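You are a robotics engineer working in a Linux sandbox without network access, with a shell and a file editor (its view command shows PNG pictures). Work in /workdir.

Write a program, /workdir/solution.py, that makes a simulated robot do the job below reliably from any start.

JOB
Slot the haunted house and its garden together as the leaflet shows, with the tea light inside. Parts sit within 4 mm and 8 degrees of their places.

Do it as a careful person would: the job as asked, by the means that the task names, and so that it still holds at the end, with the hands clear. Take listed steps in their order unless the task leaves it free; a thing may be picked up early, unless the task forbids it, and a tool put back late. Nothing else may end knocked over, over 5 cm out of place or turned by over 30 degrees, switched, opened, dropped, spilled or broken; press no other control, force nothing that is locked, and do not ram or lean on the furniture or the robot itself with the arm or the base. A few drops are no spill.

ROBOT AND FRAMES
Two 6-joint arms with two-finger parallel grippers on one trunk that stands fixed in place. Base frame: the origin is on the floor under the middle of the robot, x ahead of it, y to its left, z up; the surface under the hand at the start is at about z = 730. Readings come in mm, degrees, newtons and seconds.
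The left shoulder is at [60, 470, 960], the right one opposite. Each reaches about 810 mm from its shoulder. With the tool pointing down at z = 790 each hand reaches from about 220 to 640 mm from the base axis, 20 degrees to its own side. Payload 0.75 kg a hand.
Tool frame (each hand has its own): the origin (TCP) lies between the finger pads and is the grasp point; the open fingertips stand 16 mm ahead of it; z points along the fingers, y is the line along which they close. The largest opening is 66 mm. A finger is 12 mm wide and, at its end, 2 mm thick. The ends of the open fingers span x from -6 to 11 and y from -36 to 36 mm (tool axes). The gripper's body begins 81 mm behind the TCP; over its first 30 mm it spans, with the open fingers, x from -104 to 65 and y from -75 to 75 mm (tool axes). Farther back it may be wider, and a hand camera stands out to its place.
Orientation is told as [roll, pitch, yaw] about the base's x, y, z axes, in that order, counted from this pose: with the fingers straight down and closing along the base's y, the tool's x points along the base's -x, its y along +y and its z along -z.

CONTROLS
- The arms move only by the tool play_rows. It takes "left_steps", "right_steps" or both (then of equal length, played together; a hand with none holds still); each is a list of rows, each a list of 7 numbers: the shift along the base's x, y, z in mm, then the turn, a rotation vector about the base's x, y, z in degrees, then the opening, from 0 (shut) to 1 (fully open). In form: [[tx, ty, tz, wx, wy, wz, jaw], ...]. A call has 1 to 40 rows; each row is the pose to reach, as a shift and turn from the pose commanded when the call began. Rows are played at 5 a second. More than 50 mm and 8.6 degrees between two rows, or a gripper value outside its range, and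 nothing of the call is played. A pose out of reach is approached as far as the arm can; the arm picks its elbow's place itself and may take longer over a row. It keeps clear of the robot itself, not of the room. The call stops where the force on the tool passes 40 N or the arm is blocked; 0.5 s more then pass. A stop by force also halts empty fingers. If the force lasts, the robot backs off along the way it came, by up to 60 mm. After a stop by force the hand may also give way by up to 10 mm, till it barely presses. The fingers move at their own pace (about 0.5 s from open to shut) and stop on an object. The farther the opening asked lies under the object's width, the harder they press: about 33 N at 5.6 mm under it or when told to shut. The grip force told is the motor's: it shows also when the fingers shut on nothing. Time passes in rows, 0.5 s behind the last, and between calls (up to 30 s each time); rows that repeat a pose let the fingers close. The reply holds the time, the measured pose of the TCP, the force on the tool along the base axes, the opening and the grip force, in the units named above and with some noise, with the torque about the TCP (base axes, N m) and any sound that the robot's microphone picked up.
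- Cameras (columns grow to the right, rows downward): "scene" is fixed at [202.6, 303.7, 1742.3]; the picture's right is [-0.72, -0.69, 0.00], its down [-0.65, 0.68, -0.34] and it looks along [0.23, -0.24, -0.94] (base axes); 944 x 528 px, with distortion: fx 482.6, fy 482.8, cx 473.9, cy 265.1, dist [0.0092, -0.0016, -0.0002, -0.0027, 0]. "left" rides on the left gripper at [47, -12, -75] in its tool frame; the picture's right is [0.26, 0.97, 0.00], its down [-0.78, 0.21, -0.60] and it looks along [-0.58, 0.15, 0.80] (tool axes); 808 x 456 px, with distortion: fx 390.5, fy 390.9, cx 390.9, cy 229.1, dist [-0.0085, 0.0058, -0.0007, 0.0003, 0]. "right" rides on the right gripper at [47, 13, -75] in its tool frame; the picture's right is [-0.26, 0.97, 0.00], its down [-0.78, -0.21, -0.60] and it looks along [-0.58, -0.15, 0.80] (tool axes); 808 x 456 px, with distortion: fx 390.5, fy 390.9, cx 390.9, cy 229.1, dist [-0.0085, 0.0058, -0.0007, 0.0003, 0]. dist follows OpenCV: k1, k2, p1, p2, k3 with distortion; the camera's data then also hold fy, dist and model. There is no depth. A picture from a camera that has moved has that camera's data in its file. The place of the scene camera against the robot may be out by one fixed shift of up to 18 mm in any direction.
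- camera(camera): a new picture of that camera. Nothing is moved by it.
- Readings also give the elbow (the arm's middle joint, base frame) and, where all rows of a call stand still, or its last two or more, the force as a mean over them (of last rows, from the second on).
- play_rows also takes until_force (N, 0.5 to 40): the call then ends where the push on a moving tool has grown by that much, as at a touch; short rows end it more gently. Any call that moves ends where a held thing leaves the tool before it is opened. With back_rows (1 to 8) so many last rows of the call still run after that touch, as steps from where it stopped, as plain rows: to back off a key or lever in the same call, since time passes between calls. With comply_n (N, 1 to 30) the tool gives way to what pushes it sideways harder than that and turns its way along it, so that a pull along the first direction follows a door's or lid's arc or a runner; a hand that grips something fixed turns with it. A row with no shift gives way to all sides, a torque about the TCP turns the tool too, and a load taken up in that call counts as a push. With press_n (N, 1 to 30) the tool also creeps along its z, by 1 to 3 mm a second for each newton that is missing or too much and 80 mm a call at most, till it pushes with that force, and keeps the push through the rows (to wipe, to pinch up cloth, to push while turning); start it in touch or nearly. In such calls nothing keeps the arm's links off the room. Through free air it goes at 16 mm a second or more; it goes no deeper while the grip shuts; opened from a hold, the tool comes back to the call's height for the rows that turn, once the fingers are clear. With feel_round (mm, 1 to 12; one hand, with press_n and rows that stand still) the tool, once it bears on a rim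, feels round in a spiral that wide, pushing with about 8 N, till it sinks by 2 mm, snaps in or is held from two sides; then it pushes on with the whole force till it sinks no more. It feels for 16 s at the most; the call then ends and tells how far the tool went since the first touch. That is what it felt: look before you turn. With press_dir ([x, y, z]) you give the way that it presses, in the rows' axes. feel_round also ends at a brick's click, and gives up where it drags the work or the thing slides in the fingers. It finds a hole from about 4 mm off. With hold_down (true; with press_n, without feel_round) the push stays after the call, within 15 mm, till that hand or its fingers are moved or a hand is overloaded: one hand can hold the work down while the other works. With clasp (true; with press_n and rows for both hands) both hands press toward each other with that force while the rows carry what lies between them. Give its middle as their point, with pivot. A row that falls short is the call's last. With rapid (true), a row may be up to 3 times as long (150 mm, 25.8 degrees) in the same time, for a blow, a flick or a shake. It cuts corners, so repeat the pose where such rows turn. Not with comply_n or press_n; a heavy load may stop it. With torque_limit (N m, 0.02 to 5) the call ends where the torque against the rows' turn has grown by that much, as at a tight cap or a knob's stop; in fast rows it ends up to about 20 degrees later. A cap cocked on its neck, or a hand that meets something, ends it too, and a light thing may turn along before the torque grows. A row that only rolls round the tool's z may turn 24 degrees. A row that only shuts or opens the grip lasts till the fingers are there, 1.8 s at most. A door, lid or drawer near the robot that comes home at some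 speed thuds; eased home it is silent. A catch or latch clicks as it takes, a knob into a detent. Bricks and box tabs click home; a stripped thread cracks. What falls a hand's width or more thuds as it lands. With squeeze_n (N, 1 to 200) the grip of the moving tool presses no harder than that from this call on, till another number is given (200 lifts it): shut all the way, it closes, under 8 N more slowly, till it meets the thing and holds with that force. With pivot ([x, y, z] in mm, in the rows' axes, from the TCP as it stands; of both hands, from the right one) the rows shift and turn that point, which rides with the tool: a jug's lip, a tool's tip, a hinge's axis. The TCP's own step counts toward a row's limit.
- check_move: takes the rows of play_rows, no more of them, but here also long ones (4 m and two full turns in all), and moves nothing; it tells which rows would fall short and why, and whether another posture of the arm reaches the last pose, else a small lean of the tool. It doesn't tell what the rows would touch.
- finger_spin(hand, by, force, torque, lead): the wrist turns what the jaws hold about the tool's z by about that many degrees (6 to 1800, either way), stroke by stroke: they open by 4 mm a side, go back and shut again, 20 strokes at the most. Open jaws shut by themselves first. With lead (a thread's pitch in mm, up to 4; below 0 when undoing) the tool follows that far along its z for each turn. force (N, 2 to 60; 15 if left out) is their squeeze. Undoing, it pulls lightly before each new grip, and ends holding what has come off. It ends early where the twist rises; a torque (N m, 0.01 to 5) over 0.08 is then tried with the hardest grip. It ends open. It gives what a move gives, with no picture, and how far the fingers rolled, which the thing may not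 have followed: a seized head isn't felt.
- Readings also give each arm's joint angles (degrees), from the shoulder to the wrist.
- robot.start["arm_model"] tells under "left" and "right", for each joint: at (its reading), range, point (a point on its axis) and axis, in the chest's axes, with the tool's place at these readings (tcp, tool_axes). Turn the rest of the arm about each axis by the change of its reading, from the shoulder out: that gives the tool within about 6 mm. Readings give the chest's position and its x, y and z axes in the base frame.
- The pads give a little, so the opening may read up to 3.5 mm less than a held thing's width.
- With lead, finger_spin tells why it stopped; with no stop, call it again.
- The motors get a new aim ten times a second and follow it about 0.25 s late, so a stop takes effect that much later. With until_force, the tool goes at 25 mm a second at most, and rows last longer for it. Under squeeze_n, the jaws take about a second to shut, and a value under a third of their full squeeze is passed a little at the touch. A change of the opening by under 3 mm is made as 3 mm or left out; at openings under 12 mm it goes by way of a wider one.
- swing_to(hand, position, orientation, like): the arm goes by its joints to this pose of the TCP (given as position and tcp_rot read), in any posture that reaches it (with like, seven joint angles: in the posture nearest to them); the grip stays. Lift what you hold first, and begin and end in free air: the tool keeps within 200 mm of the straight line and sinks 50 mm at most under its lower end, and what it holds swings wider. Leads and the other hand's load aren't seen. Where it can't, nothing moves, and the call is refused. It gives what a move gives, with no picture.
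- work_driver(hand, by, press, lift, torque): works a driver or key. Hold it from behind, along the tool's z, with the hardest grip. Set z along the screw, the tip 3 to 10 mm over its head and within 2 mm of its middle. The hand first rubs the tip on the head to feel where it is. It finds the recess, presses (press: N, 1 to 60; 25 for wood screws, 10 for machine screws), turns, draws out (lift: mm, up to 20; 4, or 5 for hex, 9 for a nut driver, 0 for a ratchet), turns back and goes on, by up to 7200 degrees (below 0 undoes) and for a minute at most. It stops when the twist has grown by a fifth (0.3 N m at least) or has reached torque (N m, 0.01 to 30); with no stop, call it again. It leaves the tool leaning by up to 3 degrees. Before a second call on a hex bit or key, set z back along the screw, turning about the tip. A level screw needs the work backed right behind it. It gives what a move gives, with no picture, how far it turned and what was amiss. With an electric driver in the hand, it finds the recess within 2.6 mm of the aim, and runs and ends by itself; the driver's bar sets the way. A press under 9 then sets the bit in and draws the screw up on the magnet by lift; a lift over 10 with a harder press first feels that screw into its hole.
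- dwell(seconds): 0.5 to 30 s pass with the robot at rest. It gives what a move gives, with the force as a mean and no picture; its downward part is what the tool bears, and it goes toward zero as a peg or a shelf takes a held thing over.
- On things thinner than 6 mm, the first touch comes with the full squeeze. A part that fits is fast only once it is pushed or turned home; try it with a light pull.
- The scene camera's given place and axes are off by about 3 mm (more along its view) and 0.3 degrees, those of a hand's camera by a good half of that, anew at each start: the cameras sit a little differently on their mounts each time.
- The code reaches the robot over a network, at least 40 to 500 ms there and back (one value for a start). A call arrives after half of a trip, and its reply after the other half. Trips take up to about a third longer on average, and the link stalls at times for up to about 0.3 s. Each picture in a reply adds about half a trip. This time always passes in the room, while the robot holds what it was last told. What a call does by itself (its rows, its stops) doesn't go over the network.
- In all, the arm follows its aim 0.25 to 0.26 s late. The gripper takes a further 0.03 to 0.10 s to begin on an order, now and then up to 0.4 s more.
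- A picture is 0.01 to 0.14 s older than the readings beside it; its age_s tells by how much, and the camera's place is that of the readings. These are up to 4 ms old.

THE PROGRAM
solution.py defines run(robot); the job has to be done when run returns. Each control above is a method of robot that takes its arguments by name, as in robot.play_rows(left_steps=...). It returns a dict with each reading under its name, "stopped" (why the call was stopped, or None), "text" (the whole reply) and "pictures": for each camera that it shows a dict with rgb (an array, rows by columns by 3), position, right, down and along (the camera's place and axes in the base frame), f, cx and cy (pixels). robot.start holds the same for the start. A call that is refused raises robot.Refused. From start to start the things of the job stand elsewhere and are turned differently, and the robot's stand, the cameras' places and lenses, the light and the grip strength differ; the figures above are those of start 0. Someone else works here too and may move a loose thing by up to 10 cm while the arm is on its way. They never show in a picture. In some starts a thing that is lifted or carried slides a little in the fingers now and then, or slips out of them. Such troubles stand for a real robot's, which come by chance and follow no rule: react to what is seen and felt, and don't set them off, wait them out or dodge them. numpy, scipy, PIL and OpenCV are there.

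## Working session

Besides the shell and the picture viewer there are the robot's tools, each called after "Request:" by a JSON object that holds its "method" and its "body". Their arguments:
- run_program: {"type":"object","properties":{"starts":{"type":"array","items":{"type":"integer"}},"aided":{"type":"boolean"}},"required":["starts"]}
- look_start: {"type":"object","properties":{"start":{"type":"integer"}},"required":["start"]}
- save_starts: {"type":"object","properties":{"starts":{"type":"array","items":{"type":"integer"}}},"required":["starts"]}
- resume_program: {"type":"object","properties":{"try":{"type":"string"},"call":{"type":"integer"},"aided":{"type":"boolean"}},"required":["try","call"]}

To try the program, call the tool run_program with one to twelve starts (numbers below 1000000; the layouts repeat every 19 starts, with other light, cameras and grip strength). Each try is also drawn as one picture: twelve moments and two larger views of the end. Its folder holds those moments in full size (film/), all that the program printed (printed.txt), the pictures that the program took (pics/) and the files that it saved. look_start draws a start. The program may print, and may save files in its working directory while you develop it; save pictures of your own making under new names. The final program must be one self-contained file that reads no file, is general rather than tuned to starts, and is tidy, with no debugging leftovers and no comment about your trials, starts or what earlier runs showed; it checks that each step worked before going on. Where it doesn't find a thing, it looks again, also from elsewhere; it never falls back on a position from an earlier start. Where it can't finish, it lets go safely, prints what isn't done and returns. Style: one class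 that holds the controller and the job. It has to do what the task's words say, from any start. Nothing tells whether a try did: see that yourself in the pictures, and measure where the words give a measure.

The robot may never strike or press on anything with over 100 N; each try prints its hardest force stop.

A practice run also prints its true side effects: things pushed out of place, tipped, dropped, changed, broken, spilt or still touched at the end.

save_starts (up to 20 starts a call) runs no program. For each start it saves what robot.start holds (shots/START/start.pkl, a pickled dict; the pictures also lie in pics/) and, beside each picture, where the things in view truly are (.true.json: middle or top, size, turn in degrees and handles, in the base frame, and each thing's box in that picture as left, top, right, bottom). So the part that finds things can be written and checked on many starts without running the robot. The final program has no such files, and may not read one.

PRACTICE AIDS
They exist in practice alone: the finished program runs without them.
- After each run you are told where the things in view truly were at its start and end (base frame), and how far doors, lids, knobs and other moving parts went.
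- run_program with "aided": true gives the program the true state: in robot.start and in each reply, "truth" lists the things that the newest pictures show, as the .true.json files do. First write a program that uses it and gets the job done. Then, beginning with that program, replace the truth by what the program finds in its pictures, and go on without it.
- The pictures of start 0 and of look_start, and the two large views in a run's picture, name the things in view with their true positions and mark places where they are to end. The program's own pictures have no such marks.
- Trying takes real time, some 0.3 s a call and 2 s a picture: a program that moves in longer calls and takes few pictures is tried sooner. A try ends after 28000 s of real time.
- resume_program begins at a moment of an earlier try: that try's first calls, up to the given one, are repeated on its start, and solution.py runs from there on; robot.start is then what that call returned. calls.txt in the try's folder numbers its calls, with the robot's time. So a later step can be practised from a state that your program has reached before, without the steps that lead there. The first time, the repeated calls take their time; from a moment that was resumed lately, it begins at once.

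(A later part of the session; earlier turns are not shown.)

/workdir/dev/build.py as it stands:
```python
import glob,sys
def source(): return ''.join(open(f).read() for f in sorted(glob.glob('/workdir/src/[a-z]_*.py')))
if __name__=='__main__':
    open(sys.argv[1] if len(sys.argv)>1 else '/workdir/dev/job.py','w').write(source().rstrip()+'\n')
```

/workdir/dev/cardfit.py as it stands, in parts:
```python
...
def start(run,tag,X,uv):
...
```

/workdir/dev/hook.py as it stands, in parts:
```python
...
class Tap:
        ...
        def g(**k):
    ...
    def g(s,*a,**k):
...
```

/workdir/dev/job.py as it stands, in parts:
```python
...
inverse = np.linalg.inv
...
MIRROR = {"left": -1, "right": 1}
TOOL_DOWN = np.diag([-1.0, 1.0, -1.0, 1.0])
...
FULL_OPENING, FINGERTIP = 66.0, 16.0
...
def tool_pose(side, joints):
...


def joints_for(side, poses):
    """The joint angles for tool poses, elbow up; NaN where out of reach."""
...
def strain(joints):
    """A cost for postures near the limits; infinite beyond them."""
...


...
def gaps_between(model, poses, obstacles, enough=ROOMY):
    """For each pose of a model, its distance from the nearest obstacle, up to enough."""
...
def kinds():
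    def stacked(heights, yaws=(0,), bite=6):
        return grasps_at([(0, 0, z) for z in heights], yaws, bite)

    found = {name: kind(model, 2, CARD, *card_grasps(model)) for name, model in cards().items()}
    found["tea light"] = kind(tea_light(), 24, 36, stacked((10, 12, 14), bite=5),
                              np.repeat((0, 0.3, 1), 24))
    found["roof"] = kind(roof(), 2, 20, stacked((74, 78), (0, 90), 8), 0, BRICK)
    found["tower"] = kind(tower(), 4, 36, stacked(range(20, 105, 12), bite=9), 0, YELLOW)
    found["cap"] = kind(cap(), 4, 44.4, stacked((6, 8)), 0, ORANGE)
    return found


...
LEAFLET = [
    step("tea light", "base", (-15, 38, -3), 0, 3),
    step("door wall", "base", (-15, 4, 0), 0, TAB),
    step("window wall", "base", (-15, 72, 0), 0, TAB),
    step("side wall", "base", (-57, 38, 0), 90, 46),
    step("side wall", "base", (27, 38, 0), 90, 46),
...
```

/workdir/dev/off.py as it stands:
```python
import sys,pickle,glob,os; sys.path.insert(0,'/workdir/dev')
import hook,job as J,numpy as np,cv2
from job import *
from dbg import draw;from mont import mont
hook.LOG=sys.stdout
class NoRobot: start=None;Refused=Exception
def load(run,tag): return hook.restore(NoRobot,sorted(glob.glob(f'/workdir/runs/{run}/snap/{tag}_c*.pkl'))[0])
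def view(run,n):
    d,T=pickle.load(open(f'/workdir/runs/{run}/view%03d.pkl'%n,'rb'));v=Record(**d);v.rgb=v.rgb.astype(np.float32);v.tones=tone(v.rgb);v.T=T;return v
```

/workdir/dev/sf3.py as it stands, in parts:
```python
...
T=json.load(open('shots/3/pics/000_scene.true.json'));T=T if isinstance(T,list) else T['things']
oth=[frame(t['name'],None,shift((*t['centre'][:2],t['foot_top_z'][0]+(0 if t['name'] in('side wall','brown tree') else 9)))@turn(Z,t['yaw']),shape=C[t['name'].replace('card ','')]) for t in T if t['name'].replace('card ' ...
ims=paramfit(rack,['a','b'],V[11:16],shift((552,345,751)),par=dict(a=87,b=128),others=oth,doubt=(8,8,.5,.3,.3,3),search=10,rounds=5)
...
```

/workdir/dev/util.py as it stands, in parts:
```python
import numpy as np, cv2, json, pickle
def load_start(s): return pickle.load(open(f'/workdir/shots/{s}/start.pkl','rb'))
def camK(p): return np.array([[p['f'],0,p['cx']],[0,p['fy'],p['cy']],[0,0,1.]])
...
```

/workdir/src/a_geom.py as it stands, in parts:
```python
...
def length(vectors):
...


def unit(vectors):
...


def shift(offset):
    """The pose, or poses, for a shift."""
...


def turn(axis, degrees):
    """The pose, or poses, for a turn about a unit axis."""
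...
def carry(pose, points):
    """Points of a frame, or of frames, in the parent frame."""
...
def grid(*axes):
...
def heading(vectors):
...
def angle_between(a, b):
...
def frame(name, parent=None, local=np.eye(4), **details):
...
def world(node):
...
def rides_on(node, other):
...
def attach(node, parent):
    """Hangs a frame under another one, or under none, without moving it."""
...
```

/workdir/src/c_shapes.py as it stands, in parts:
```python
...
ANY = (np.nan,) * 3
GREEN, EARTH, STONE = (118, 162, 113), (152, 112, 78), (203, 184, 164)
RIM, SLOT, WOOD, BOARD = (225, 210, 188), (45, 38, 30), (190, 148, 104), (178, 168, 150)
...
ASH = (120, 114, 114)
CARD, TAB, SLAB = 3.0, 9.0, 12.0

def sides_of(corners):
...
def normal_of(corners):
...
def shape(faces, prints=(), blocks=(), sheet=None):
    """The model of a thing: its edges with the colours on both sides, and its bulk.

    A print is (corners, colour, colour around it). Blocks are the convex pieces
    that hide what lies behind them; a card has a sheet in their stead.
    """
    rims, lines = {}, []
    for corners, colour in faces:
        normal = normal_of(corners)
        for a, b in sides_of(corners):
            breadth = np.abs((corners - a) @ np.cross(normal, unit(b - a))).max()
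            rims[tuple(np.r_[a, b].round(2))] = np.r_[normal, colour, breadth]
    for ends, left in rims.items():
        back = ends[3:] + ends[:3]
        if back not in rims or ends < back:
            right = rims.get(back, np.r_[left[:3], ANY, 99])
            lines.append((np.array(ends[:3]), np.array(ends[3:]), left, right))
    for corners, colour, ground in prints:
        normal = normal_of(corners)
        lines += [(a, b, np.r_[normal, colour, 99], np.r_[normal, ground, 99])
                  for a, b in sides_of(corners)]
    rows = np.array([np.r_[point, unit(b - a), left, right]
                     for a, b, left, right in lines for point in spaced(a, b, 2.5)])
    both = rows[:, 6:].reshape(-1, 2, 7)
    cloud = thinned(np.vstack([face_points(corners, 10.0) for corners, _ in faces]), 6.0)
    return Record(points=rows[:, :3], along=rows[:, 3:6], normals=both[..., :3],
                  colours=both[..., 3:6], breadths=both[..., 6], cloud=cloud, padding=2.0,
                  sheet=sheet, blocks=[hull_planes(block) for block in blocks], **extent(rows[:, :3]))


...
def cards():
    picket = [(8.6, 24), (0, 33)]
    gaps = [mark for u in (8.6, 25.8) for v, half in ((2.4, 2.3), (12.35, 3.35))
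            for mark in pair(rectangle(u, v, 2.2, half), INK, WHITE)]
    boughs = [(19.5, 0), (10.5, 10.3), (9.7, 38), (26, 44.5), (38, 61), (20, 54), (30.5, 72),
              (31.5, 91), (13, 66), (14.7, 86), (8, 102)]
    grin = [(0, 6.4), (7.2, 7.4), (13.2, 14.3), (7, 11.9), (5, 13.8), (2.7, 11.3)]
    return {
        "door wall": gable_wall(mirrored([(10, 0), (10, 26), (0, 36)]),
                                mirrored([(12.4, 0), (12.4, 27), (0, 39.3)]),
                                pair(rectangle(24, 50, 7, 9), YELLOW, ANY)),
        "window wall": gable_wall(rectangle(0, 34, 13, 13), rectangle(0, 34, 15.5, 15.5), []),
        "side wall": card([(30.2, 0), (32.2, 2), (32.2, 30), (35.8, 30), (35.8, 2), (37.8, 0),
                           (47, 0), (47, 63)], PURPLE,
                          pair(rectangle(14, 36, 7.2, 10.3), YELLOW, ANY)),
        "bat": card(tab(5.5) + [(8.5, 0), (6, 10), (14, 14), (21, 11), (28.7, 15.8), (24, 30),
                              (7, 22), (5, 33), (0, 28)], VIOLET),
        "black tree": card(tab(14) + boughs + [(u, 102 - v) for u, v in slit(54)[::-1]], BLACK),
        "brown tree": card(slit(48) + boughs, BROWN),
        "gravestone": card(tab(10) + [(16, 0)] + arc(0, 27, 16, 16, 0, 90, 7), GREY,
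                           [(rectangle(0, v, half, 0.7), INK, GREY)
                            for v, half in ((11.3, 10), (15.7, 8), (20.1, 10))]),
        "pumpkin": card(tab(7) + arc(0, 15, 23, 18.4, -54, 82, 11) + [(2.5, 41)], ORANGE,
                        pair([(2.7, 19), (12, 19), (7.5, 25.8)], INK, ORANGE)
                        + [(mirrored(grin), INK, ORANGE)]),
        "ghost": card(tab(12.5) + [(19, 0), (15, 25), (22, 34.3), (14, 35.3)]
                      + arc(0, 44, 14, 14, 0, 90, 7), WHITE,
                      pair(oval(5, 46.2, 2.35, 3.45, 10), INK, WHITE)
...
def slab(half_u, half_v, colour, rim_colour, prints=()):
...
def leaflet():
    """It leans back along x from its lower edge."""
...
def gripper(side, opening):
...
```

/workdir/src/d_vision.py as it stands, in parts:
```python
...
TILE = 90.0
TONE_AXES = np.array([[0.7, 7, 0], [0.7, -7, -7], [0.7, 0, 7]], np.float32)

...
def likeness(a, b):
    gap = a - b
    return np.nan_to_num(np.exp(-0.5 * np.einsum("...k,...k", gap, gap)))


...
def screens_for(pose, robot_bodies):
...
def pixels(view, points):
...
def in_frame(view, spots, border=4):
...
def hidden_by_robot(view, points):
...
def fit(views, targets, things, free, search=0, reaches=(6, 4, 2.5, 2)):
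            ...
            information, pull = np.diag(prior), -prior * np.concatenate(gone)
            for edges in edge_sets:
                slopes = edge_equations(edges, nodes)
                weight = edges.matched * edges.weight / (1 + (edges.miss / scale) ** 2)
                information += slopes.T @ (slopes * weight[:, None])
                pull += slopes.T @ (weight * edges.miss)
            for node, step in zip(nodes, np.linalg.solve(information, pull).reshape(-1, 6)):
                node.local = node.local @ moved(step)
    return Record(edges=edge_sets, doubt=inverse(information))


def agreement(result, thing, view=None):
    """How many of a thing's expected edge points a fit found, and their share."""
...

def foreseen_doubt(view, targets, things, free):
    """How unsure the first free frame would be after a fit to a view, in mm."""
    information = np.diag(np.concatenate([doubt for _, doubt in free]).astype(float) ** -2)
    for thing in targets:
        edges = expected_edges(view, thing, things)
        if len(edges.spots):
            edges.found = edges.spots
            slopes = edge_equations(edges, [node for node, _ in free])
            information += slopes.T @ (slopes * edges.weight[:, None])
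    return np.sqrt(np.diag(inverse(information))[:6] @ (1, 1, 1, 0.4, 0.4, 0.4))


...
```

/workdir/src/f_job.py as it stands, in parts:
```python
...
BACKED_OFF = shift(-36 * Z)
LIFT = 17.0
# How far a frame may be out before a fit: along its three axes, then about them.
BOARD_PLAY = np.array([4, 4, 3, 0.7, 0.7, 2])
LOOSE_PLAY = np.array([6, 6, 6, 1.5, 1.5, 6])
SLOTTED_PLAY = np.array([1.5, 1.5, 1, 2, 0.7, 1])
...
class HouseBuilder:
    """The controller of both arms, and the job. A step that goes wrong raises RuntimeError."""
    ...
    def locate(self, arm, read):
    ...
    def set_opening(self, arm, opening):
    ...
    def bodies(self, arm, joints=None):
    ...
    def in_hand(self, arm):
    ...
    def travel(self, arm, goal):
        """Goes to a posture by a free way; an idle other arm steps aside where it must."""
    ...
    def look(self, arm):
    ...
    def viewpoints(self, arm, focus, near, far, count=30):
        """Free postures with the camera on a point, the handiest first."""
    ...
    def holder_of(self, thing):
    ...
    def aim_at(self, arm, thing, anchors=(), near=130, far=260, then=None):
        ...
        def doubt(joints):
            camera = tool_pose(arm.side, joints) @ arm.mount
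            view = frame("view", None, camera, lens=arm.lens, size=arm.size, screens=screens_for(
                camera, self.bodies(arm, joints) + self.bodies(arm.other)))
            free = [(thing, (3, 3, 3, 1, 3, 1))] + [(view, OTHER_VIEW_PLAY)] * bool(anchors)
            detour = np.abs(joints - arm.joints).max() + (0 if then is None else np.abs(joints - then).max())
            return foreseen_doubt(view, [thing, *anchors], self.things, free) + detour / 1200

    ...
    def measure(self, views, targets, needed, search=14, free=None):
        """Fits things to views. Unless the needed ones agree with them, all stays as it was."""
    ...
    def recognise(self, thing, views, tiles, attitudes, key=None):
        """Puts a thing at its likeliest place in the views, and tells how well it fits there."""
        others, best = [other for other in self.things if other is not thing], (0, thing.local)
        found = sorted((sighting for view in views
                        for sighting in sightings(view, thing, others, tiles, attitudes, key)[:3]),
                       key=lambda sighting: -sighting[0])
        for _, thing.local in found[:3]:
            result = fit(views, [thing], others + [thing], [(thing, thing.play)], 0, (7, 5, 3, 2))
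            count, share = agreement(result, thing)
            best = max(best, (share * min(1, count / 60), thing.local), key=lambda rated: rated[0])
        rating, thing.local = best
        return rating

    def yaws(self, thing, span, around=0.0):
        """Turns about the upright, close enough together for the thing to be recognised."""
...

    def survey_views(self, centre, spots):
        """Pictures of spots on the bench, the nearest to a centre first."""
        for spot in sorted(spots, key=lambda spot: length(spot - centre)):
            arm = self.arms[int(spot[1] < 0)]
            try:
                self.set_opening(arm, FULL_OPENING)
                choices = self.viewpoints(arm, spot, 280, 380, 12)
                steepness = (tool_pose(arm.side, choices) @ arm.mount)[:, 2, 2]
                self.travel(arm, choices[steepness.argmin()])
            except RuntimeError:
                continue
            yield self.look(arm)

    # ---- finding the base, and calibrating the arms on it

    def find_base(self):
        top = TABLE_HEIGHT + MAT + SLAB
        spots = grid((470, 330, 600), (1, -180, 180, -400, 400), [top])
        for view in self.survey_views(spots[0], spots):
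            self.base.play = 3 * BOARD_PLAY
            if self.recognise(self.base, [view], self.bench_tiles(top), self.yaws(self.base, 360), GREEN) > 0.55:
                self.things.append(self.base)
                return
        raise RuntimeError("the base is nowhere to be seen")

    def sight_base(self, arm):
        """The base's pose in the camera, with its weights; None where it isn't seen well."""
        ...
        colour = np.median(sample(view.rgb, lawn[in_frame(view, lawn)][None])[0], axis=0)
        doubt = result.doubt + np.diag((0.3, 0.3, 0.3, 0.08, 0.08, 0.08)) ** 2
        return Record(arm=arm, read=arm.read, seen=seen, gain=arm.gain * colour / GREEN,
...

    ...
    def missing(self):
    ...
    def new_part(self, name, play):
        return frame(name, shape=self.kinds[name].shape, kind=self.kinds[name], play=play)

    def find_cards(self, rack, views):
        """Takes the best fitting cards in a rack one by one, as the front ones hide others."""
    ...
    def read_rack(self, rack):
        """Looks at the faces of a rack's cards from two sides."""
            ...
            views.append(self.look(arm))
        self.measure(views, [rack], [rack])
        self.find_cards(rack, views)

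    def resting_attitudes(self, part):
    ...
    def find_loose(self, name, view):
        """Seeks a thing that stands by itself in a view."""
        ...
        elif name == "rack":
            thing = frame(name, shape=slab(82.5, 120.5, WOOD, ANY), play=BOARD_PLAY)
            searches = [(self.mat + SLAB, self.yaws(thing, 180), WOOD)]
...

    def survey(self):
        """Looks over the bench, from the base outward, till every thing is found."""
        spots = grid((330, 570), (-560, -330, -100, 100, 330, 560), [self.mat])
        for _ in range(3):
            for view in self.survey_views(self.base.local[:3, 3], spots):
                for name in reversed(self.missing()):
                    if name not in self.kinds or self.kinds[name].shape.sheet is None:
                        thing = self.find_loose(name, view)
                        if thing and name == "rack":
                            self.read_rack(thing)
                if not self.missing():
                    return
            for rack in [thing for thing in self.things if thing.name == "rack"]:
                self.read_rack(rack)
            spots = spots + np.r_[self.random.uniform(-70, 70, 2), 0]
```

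```bash
cd /workdir && python3 - <<'E'
s=open('src/c_shapes.py').read()
i=s.index('GREEN, EARTH');j=s.index('CARD, TAB')
s=s[:i]+'''GREEN, EARTH, STONE = (120, 161, 114), (150, 112, 78), (200, 185, 164)
RIM, SLOT, WOOD, GRAIN = (215, 205, 180), (50, 42, 34), (186, 145, 104), (145, 110, 80)
PURPLE, YELLOW, INK, WHITE = (135, 96, 140), (217, 162, 55), (54, 45, 42), (215, 197, 178)
GREY, ASH, ORANGE, VIOLET = (130, 120, 116), (135, 125, 120), (200, 90, 40), (90, 55, 90)
BLACK, BROWN, SLATE, BRICK = (52, 43, 38), (112, 71, 42), (60, 52, 60), (138, 70, 57)
BOARD = (175, 155, 135)
'''+s[j:]
s=s.replace('''    rims, lines = {}, []
    for corners, colour in faces:
        normal = normal_of(corners)
        for a, b in sides_of(corners):
            breadth = np.abs((corners - a) @ np.cross(normal, unit(b - a))).max()
            rims[tuple(np.r_[a, b].round(2))] = np.r_[normal, colour, breadth]
''','''    def beside(a, b, corners, colour):
        normal = normal_of(corners)
        return np.r_[normal, colour, np.abs((corners - a) @ np.cross(normal, unit(b - a))).max()]

    lines = [(a, b, beside(a, b, corners, colour), beside(a, b, corners, ground))
             for corners, colour, ground in prints for a, b in sides_of(corners)]
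    rims = {tuple(np.r_[a, b].round(2)): beside(a, b, corners, colour)
            for corners, colour in faces for a, b in sides_of(corners)}
''')
s=s.replace('''    for corners, colour, ground in prints:
        normal = normal_of(corners)
        lines += [(a, b, np.r_[normal, colour, 99], np.r_[normal, ground, 99])
                  for a, b in sides_of(corners)]
''','')
open('src/c_shapes.py','w').write(s)
s=open('src/d_vision.py').read()
s=s.replace("[[0.7, 7, 0], [0.7, -7, -7], [0.7, 0, 7]]","[[0.7, 6.5, 0], [0.7, -6.5, -4.5], [0.7, 0, 4.5]]")
s=s.replace("return np.nan_to_num(np.exp(-0.5 * np.einsum(\"...k,...k\", gap, gap)))","return np.nan_to_num((1 + np.einsum(\"...k,...k\", gap, gap) / 4) ** -2)")
s=s.replace("return Record(edges=edge_sets, doubt=inverse(information))","return Record(edges=edge_sets, information=information)")
s=s.replace('''def foreseen_doubt''','''def rating_of(result, thing):
    """From 0 to 1: how surely a fit of one thing has found it, and pinned it both ways."""
    count, share = agreement(result, thing)
    flat = world(thing)[:2, :3]
    pinned = np.linalg.eigvalsh(flat @ result.information[:3, :3] @ flat.T).min()
    return share * min(1, count / 55, pinned / 10)


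def foreseen_doubt''')
open('src/d_vision.py','w').write(s)

s=open('src/f_job.py').read()
s=s.replace("doubt = result.doubt +","doubt = inverse(result.information) +")
s=s.replace('''            count, share = agreement(result, thing)
            best = max(best, (share * min(1, count / 60), thing.local), key=lambda rated: rated[0])
''','''            best = max(best, (rating_of(result, thing), thing.local), key=lambda rated: rated[0])
''')
s=s.replace("slab(82.5, 120.5, WOOD, ANY)","slab(82.5, 120.5, WOOD, GRAIN)")
i=s.index('    def survey_views');j=s.index('    # ---- finding the base')
s=s[:i]+'''    def foresee(self, arm, joints):
        """The view that a posture would give, without its picture."""
        camera = tool_pose(arm.side, joints) @ arm.mount
        return frame("view", None, camera, lens=arm.lens, size=arm.size, screens=screens_for(
            camera, self.bodies(arm, joints) + self.bodies(arm.other)))

    def shown_in(self, view, spots):
        """Whether a view shows spots on the bench whole, with the room above them."""
        eye = world(view)[:3, 3]
        around = (spots + np.array([(30, 0, 0), (-30, 0, 0), (0, 30, 0), (0, -30, 0), (0, 0, 70)])[:, None])
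        around = around.reshape(-1, 3)
        clear = in_frame(view, pixels(view, around)) & ~hidden_by_robot(view, around)
        return clear.reshape(5, -1).all(0) & (length(spots - eye) < 460)

    def survey_views(self, centre, reach=np.inf):
        """Pictures that cover the bench, from a centre outward."""
        unseen = grid(np.arange(270, 700, 42), np.arange(-660, 661, 44), [centre[2]])
        unseen = unseen[length(unseen - centre) < reach]
        while len(unseen):
            remoteness = length((unseen - centre) * (1, 0.7, 1))
            spot, worth = unseen[remoteness.argmin()], np.exp((remoteness.min() - remoteness) / 150)
            arm, seen = self.arms[int(spot[1] < 0)], length(unseen - spot) < 1
            try:
                self.set_opening(arm, FULL_OPENING)
                self.travel(arm, max(self.viewpoints(arm, spot, 290, 390, 40), key=lambda joints:
                                     worth @ self.shown_in(self.foresee(arm, joints), unseen)))
                view = self.look(arm)
                seen |= self.shown_in(view, unseen)
                yield view
            except RuntimeError:
                seen = length(unseen - spot) < 60
            unseen = unseen[~seen]

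'''+s[j:]
s=s.replace('''        spots = grid((470, 330, 600), (1, -180, 180, -400, 400), [top])
        for view in self.survey_views(spots[0], spots):
''','''        for view in self.survey_views(np.array([470, 0, top])):
''')
s=s.replace('''            camera = tool_pose(arm.side, joints) @ arm.mount
            view = frame("view", None, camera, lens=arm.lens, size=arm.size, screens=screens_for(
                camera, self.bodies(arm, joints) + self.bodies(arm.other)))
            free =''','''            view = self.foresee(arm, joints)
            free =''')
s=s.replace('''        self.measure(views, [rack], [rack])
        self.find_cards(rack, views)
''','''        attitudes = self.yaws(rack, 10, heading(rack.local[:2, 0]))
        if self.recognise(rack, views, [rack.local[:3, 3]], attitudes) > 0.4:
            self.find_cards(rack, views)
        if not any(thing.parent is rack for thing in self.things):
            self.things.remove(rack)
        return views
''')
s=s.replace('''        others, best = [other for other in self.things if other is not thing], (0, thing.local)''','''        others, best = [other for other in self.things if not rides_on(other, thing)], (0, thing.local)''')
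i=s.index('    def survey(self)')
s=s[:i]+'''    def survey(self):
        """Looks over the bench till every thing is found, and a second time if need be."""
        for _ in range(2):
            for first in self.survey_views(self.base.local[:3, 3] - SLAB * Z):
                views = [first]
                for view in views:
                    for name in reversed(self.missing()):
                        if name not in self.kinds or self.kinds[name].shape.sheet is None:
                            thing = self.find_loose(name, view)
                            if thing and name == "rack":
                                views += self.read_rack(thing)
                if all(name in self.kinds and self.kinds[name].shape.sheet is not None for name in self.missing()):
                    break
            for rack in [thing for thing in self.things if thing.name == "rack"] * 2:
                if self.missing():
                    self.read_rack(rack)
            if not self.missing():
                return

'''
open('src/f_job.py','w').write(s)
E
cat > src/g_job.py <<'E'
    # ---- choosing grasps

    def grasp_costs(self, arm, part, pose, grasps, rise):
        """What grasps cost for lifting a part from a pose or setting it there, and the part's
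        best turn for each; infinite where the arm can't."""
        hands = (pose @ part.kind.turns[:, None] @ grasps).reshape(-1, 4, 4)
        sweep = np.stack([hands, hands @ BACKED_OFF, shift(rise / 2 * Z) @ hands, shift(rise * Z) @ hands])
        strains = strain(joints_for(arm.side, sweep))
        costs = strains[0] + 0.3 * strains.max(0) + (angle_between(hands[:, :3, 2], -Z) / 50) ** 2
        ground = min(self.mat, carry(pose, part.shape.cloud)[:, 2].min())
        obstacles = [frame("floor", None, shift(ground * Z), shape=self.floor.shape)] + self.obstacles(part)[1:]
        gaps = np.full(len(hands), 12.0)
        for poses in sweep:
            open_ = np.isfinite(costs) & (gaps > 1.5)
            gaps[open_] = np.minimum(gaps[open_], gaps_between(
                gripper(arm.side, part.kind.opening), poses[open_], obstacles, 12))
        costs = np.where(gaps > 1.5, costs + (12 - gaps) ** 2 / 60, np.inf).reshape(-1, len(grasps))
        return costs.min(0), part.kind.turns[costs.argmin(0)]

    def meeting_place(self, giver, part, held_by, taken_by):
        """The giver's posture for passing a part over in free air; None where there is none."""
        taker, tries = giver.other, 6000
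        poses = shift(self.random.uniform((280, -110, 950), (460, 110, 1090), (tries, 3)))
        poses[:, :3, :3] = Rotation.random(tries, self.random).as_matrix()
        postures = [joints_for(arm.side, poses @ grasp @ back) for arm, grasp in ((giver, held_by), (taker, taken_by))
                    for back in (np.eye(4), BACKED_OFF)]
        costs = sum(map(strain, postures)) + sum(np.abs(postures[k][:, 3:]).sum(1) for k in (0, 2)) / 150
        for k in np.argsort(costs)[:min(12, np.isfinite(costs).sum())]:
            giving, taking = self.bodies(giver, postures[0][k]), self.bodies(taker, postures[2][k])
            gaps = [gaps_between(body.shape, body.local[None], self.obstacles(part) + others)[0]
                    for body, others in zip(giving + taking, (taking[1:], taking, [], []))]
            if min(gaps) > 30:
                return postures[0][k]
        return None

    def plan_handover(self, giver, part, grasps, costs, onward):
        """The cheapest pair of grasps that both hands can have on a part at once."""
        kind, best = part.kind, None
        usable = np.isfinite(onward)
        takes = (kind.turns[:, None] @ kind.grasps[usable]).reshape(-1, 4, 4)
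        take_costs = np.tile(onward[usable], len(kind.turns))
        for k in np.argsort(costs)[:np.isfinite(costs).sum()]:
            totals = costs[k] + take_costs
            hopeful = np.flatnonzero((totals < (best.cost if best else np.inf))
                                     & (angle_between(takes[:, :3, 2], grasps[k, :3, 2]) > 70)
                                     & (length(takes[:, :3, 3] - grasps[k, :3, 3]) > 22))
            holder = [frame("gripper", None, grasps[k], shape=gripper(giver.side, kind.opening))]
            gaps = gaps_between(gripper(giver.other.side, kind.opening), takes[hopeful], holder, 12)
            totals = np.where(gaps > 4, totals[hopeful] + (12 - gaps) ** 2 / 25, np.inf)
            if len(totals) and totals.min() < (best.cost if best else np.inf):
                take = takes[hopeful[totals.argmin()]]
                posture = self.meeting_place(giver, part, grasps[k], take)
                if posture is not None:
                    best = Record(cost=totals.min(), index=k, take=take, posture=posture, stopover=None)
        return best

    def plan_stopover(self, arm, part, grasps, costs, onward):
        """The cheapest free spot of the lawn where a solid part can stand while it changes hands."""
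        best, others = None, [thing for thing in self.obstacles(part)[1:] if thing is not self.base]
        spots = shift(grid(np.arange(-100, 101, 40), (-65, -35, 0, 35, 65), [-part.shape.cloud[:, 2].min()]))
        spots = spots @ turn(Z, self.random.uniform(0, 360, len(spots)))
        spots = spots[(length(spots[:, :2, 3] - (-116, 50)) > 55)
                      & (gaps_between(part.shape, world(self.base) @ spots, others) > 25)]
        for spot in spots:
            pose = world(self.base) @ spot
            there = costs + self.grasp_costs(arm, part, pose, grasps, LIFT)[0]
            if there.min() < (best.cost if best else np.inf):
                cost = there.min() + min(
                    (self.grasp_costs(taker, part, pose, part.kind.grasps, LIFT)[0] + onward[taker.side]).min()
                    for taker in self.arms)
                if cost < (best.cost if best else np.inf):
                    best = Record(cost=cost, index=there.argmin(), take=None, stopover=spot)
        return best

    def plan(self, part, task):
        """The cheapest way on for a part: straight to its place, by a handover, or by a stopover."""
        kind, holder = part.kind, self.holder_of(part)
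        goal, rise = world(self.support_for(task)) @ task.place, task.depth + 8
        onward = {arm.side: kind.costs + self.grasp_costs(arm, part, goal, kind.grasps, rise)[0]
                  for arm in self.arms}
        starts = []
        for arm in [holder] if holder else self.arms:
            if holder:
                grasps, costs = inverse(self.in_hand(arm))[None], np.zeros(1)
                straight = self.grasp_costs(arm, part, goal, grasps, rise)[0]
            else:
                costs, turns = self.grasp_costs(arm, part, world(part), kind.grasps, part.sunk + 7)
                grasps, straight, costs = turns @ kind.grasps, costs + onward[arm.side], costs + kind.costs
            starts.append((arm, grasps, costs, straight))
        options = [Record(arm=arm, grasp=grasps[straight.argmin()], cost=straight.min(), take=None, stopover=None)
                   for arm, grasps, _, straight in starts]
        for arm, grasps, costs, _ in starts:
            if min(option.cost for option in options) > costs.min() + onward[arm.other.side].min() + DETOUR:
                found = [self.plan_handover(arm, part, grasps, costs, onward[arm.other.side])]
            else:
                found = []
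            if part.shape.sheet is None and min(option.cost for option in options) > costs.min() + 2 * DETOUR:
                found.append(self.plan_stopover(arm, part, grasps, costs, onward))
            for option in filter(None, found):
                option.arm, option.grasp = arm, grasps[option.index]
                option.cost += DETOUR if option.stopover is None else 1.5 * DETOUR
                options.append(option)
        best = min(options, key=lambda option: option.cost)
        if not np.isfinite(best.cost):
            raise RuntimeError(f"no grasp takes the {part.name} to its place")
        return best

    def support_for(self, task):
        if task.on == "base":
            return self.base
        return next(thing for thing in self.things if thing.name == task.on)

E
python3 - <<'E'
s=open('/workdir/src/f_job.py').read()
s=s.replace("LIFT = 17.0\n","LIFT, DETOUR = 17.0, 6.0\n").replace("kind=self.kinds[name], play=play)","kind=self.kinds[name], play=play, sunk=10)")
open('/workdir/src/f_job.py','w').write(s)
E
cat > dev/planoff.py <<'E'
import sys; sys.path.insert(0,'/workdir/dev')
from off import *
import json,time
def truth(s):
    out={}
    for f in glob.glob(f'/workdir/shots/{s}/pics/*.true.json'):
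        T=json.load(open(f));T=T if isinstance(T,list) else T['things']
        for t in T: out[t['name'],tuple(t['centre'])]=t
    return list(out.values())
REL=[('door wall',615,280),('window wall',615,407),('side wall',550,280),('side wall',550,407),('fence',490,280),('fence',490,407),('black tree',615,-190),('brown tree',616,-305),('ghost',550,-190),('bat',550,-290),('gravestone',490,-170),('gravestone',490,-240),('pumpkin',490,-315)]
def scene(s):
    class R: start=pickle.load(open(f'/workdir/shots/{s}/start.pkl','rb'));Refused=Exception
    b=HouseBuilder(R);T=truth(s);g={t['name']:t for t in T};b.mat=739;b.floor.local=shift(739*Z)
    ref=[n for n in('door wall','window wall','black tree') if n in g][0];r=[x for x in REL if x[0]==ref][0]
    B=shift((*g[ref]['centre'][:2],0))@turn(Z,g[ref]['yaw']+90)@shift((-r[1],-r[2],0))
    b.base.local=shift((*g['garden base']['centre'][:2],751))@turn(Z,g['garden base']['yaw']);b.things=[b.base,frame('leaflet',None,B@shift((660,44,739)),shape=leaflet())]
    racks=[frame('rack',None,B@shift((553,y,751)),shape=slab(82.5,120.5,WOOD,GRAIN),play=BOARD_PLAY) for y in(344,-256)];b.things+=racks
    for n,x,y in REL:
        p=b.new_part(n,SLOTTED_PLAY);p.local=B@shift((x,y,741 if n in('side wall','brown tree') else 751))@turn(Z,90);attach(p,racks[y<0]);b.things.append(p)
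    for n,d in(('tea light',(316,29)),('roof',(354,316)),('tower',(364,-446)),('cap',(352,-341))):
        p=b.new_part(n,LOOSE_PLAY)
        if n in g:
            t=g[n];p.local=shift((*t['centre'][:2],t['foot_top_z'][0] if n!='roof' else 739))@turn(Z,t['yaw'])
            if t['tilt']>45: p.local=p.local@shift((-57,0,18))@turn(Y,90)
        else: p.local=B@shift((*d,749 if n=='cap' else 735))@turn(Z,s*20)
        if n=='cap' and s in(9,12,16,17,18): p.local=B@shift((675,-215,749))@turn(Z,s*20)
        b.things.append(p)
    for a in b.arms: b.locate(a,shift((330,-340*MIRROR[a.side],1040))@TOOL_DOWN)
    return b
if __name__=='__main__':
  for s in map(int,sys.argv[1:]):
    b=scene(s);out=[];t0=time.time();done=[]
    for task in LEAFLET:
        part=[t for t in b.things if t.name==task.name and t not in done][0];done.append(part)
        try:
            o=b.plan(part,task);lean=angle_between((world(part)@o.grasp)[:3,2],-Z)
            out.append('%s:%s%s%.0f'%(task.name[:3],o.arm.side[0],'H' if o.take is not None else 'S' if o.stopover is not None else '',o.cost))
        except RuntimeError as e:
            k=part.kind;goal=world(b.support_for(task))@task.place
            out.append('%s:XX(p%s,g%s)'%(task.name[:3],[int(np.isfinite(b.grasp_costs(a,part,world(part),k.grasps,17)[0]).sum()) for a in b.arms],[int(np.isfinite(b.grasp_costs(a,part,goal,k.grasps,task.depth+8)[0]).sum()) for a in b.arms]))
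        part.parent=b.support_for(task);part.local=task.place
    print(s,' '.join(out).replace(', ','/'),'t%.0f'%(time.time()-t0),flush=True)
E
python3 dev/build.py && (python3 dev/planoff.py 0 1 2 3 4 5 6 7 8 9 > /tmp/p1 2>&1 & python3 dev/planoff.py 10 11 12 13 14 15 16 17 18 > /tmp/p2 2>&1; wait; cat /tmp/p1 /tmp/p2)
```

```text
0 tea:r6 doo:l2 win:l1 sid:l2 sid:l3 roo:l0 bat:r4 tow:r1 cap:r1 bla:XX(p[0/40],g[12/0]) bro:rH11 gra:XX(p[0/130],g[0/0]) gra:XX(p[0/151],g[0/0]) pum:XX(p[0/151],g[0/0]) gho:r3 fen:l5 fen:XX(p[178/0],g[0/0]) t4
1 tea:l3 doo:l1 win:l1 sid:l3 sid:XX(p[269/0],g[0/0]) roo:l0 bat:r4 tow:rH8 cap:rS11 bla:r1 bro:r2 gra:r2 gra:r1 pum:XX(p[0/151],g[0/0]) gho:rH12 fen:l1 fen:l2 t5
2 tea:r5 doo:XX(p[0/0],g[92/168]) win:lH15 sid:XX(p[166/0],g[0/0]) sid:XX(p[265/0],g[0/0]) roo:l8 bat:r4 tow:rH8 cap:rS14 bla:r3 bro:r3 gra:r2 gra:r1 pum:XX(p[0/151],g[0/0]) gho:rH12 fen:l2 fen:lH10 t5
3 tea:l4 doo:l2 win:l3 sid:l5 sid:XX(p[269/0],g[0/0]) roo:l1 bat:r6 tow:rH8 cap:rS12 bla:r5 bro:r4 gra:r3 gra:r1 pum:XX(p[0/151],g[0/0]) gho:rH12 fen:l1 fen:l3 t5
4 tea:r5 doo:l1 win:l2 sid:l4 sid:XX(p[269/0],g[0/0]) roo:l1 bat:r3 tow:rH8 cap:rS11 bla:r1 bro:r3 gra:r2 gra:r1 pum:XX(p[0/151],g[0/0]) gho:rH12 fen:l1 fen:l5 t6
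5 tea:r4 doo:l2 win:l5 sid:XX(p[169/0],g[0/0]) sid:lH16 roo:l4 bat:r3 tow:rH7 cap:rS11 bla:r1 bro:r2 gra:r2 gra:r1 pum:XX(p[0/151],g[0/0]) gho:rH12 fen:l1 fen:lH10 t6
6 tea:r3 doo:l6 win:lH10 sid:XX(p[166/0],g[0/0]) sid:lH15 roo:XX(p[10/0],g[0/20]) bat:r1 tow:r3 cap:rS13 bla:r1 bro:r3 gra:r2 gra:r1 pum:XX(p[0/151],g[0/0]) gho:rH12 fen:l2 fen:lH10 t5
7 tea:r3 doo:l2 win:l1 sid:XX(p[180/0],g[0/1]) sid:XX(p[269/0],g[0/0]) roo:l1 bat:r1 tow:r0 cap:r0 bla:r5 bro:r7 gra:rH15 gra:rH15 pum:XX(p[0/151],g[0/0]) gho:r3 fen:lH12 fen:l4 t5
8 tea:r4 doo:l2 win:l7 sid:XX(p[185/0],g[0/0]) sid:lH17 roo:l1 bat:r3 tow:r5 cap:rS15 bla:r4 bro:r3 gra:r5 gra:r2 pum:XX(p[0/151],g[0/0]) gho:XX(p[0/221],g[0/0]) fen:l4 fen:l1 t5
9 tea:r3 doo:l4 win:lH9 sid:XX(p[171/0],g[0/0]) sid:lH16 roo:l3 bat:r1 tow:r2 cap:XX(p[0/0],g[0/6]) bla:r2 bro:r3 gra:r4 gra:r2 pum:XX(p[0/151],g[0/0]) gho:XX(p[0/221],g[0/0]) fen:XX(p[131/0],g[0/0]) fen:l1 t4
10 tea:l5 doo:XX(p[0/0],g[163/50]) win:XX(p[0/0],g[16/0]) sid:XX(p[166/0],g[0/0]) sid:XX(p[261/0],g[0/0]) roo:l1 bat:r10 tow:rH8 cap:rS12 bla:XX(p[0/0],g[0/68]) bro:r7 gra:r5 gra:r1 pum:XX(p[0/151],g[0/0]) gho:rH13 fen:l1 fen:l5 t5
11 tea:r5 doo:XX(p[0/0],g[0/183]) win:XX(p[0/0],g[0/47]) sid:XX(p[52/0],g[0/0]) sid:XX(p[261/0],g[0/0]) roo:XX(p[18/0],g[0/16]) bat:r5 tow:rH11 cap:rS17 bla:XX(p[0/0],g[0/116]) bro:XX(p[0/0],g[0/29]) gra:r2 gra:r1 pum:XX(p[0/151],g[0/0]) gho:rH14 fen:l3 fen:lH10 t5
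12 tea:l4 doo:l2 win:l4 sid:l4 sid:XX(p[262/0],g[0/0]) roo:l1 bat:r5 tow:rH8 cap:XX(p[0/0],g[14/0]) bla:r3 bro:r3 gra:r3 gra:r1 pum:XX(p[0/151],g[0/0]) gho:rH12 fen:l1 fen:l2 t5
13 tea:r4 doo:l9 win:lH10 sid:XX(p[166/0],g[0/0]) sid:lH16 roo:r2 bat:r2 tow:r4 cap:rS14 bla:r1 bro:r3 gra:r2 gra:r1 pum:XX(p[0/151],g[0/0]) gho:rH12 fen:l2 fen:lH10 t4
14 tea:l4 doo:l2 win:l4 sid:l5 sid:XX(p[268/0],g[0/0]) roo:l1 bat:r6 tow:rH8 cap:rS12 bla:r4 bro:r4 gra:r3 gra:r1 pum:XX(p[0/151],g[0/0]) gho:rH12 fen:l1 fen:l3 t5
15 tea:r8 doo:l2 win:l3 sid:l4 sid:XX(p[268/0],g[0/0]) roo:l1 bat:r6 tow:rH8 cap:rS12 bla:r4 bro:r4 gra:r3 gra:r1 pum:XX(p[0/151],g[0/0]) gho:rH12 fen:l1 fen:l2 t5
16 tea:l6 doo:l2 win:l3 sid:l5 sid:XX(p[269/0],g[0/0]) roo:l1 bat:r6 tow:rH8 cap:XX(p[0/0],g[14/0]) bla:r5 bro:r4 gra:r3 gra:r1 pum:XX(p[0/151],g[0/0]) gho:rH12 fen:l1 fen:l3 t4
17 tea:r4 doo:l9 win:lH10 sid:XX(p[166/0],g[0/0]) sid:lH16 roo:r4 bat:r2 tow:r4 cap:XX(p[0/0],g[8/5]) bla:r1 bro:r3 gra:r2 gra:r1 pum:XX(p[0/151],g[0/0]) gho:rH12 fen:l2 fen:lH10 t5
18 tea:r3 doo:l8 win:lH10 sid:XX(p[166/0],g[0/0]) sid:lH15 roo:XX(p[17/0],g[0/20]) bat:r1 tow:r3 cap:XX(p[0/0],g[8/5]) bla:r1 bro:r3 gra:r2 gra:r1 pum:XX(p[0/151],g[0/0]) gho:rH12 fen:l2 fen:lH10 t5
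```

```bash
cd /workdir && ls && ls src dev && wc -l src/*.py
```

```text
dev
pics
runs
shots
solution.py
src
start0
tab.py
dev:
__pycache__
build.py
cal0.py
cal1.py
cardfit.py
carve.py
ctl.py
dbg.py
eng0.py
fric.py
hook.py
job.py
kin.py
meas.py
mont.py
off.py
ov.py
planoff.py
plot.py
sf2.py
sf3.py
sf4.py
sf5.py
sf6.py
short.sh
showlog.py
solidfit.py
util.py

src:
a_geom.py
b_arm.py
c_shapes.py
d_vision.py
e_space.py
f_job.py
g_job.py
  121 src/a_geom.py
  100 src/b_arm.py
  283 src/c_shapes.py
  282 src/d_vision.py
  102 src/e_space.py
  481 src/f_job.py
  112 src/g_job.py
 1481 total
```

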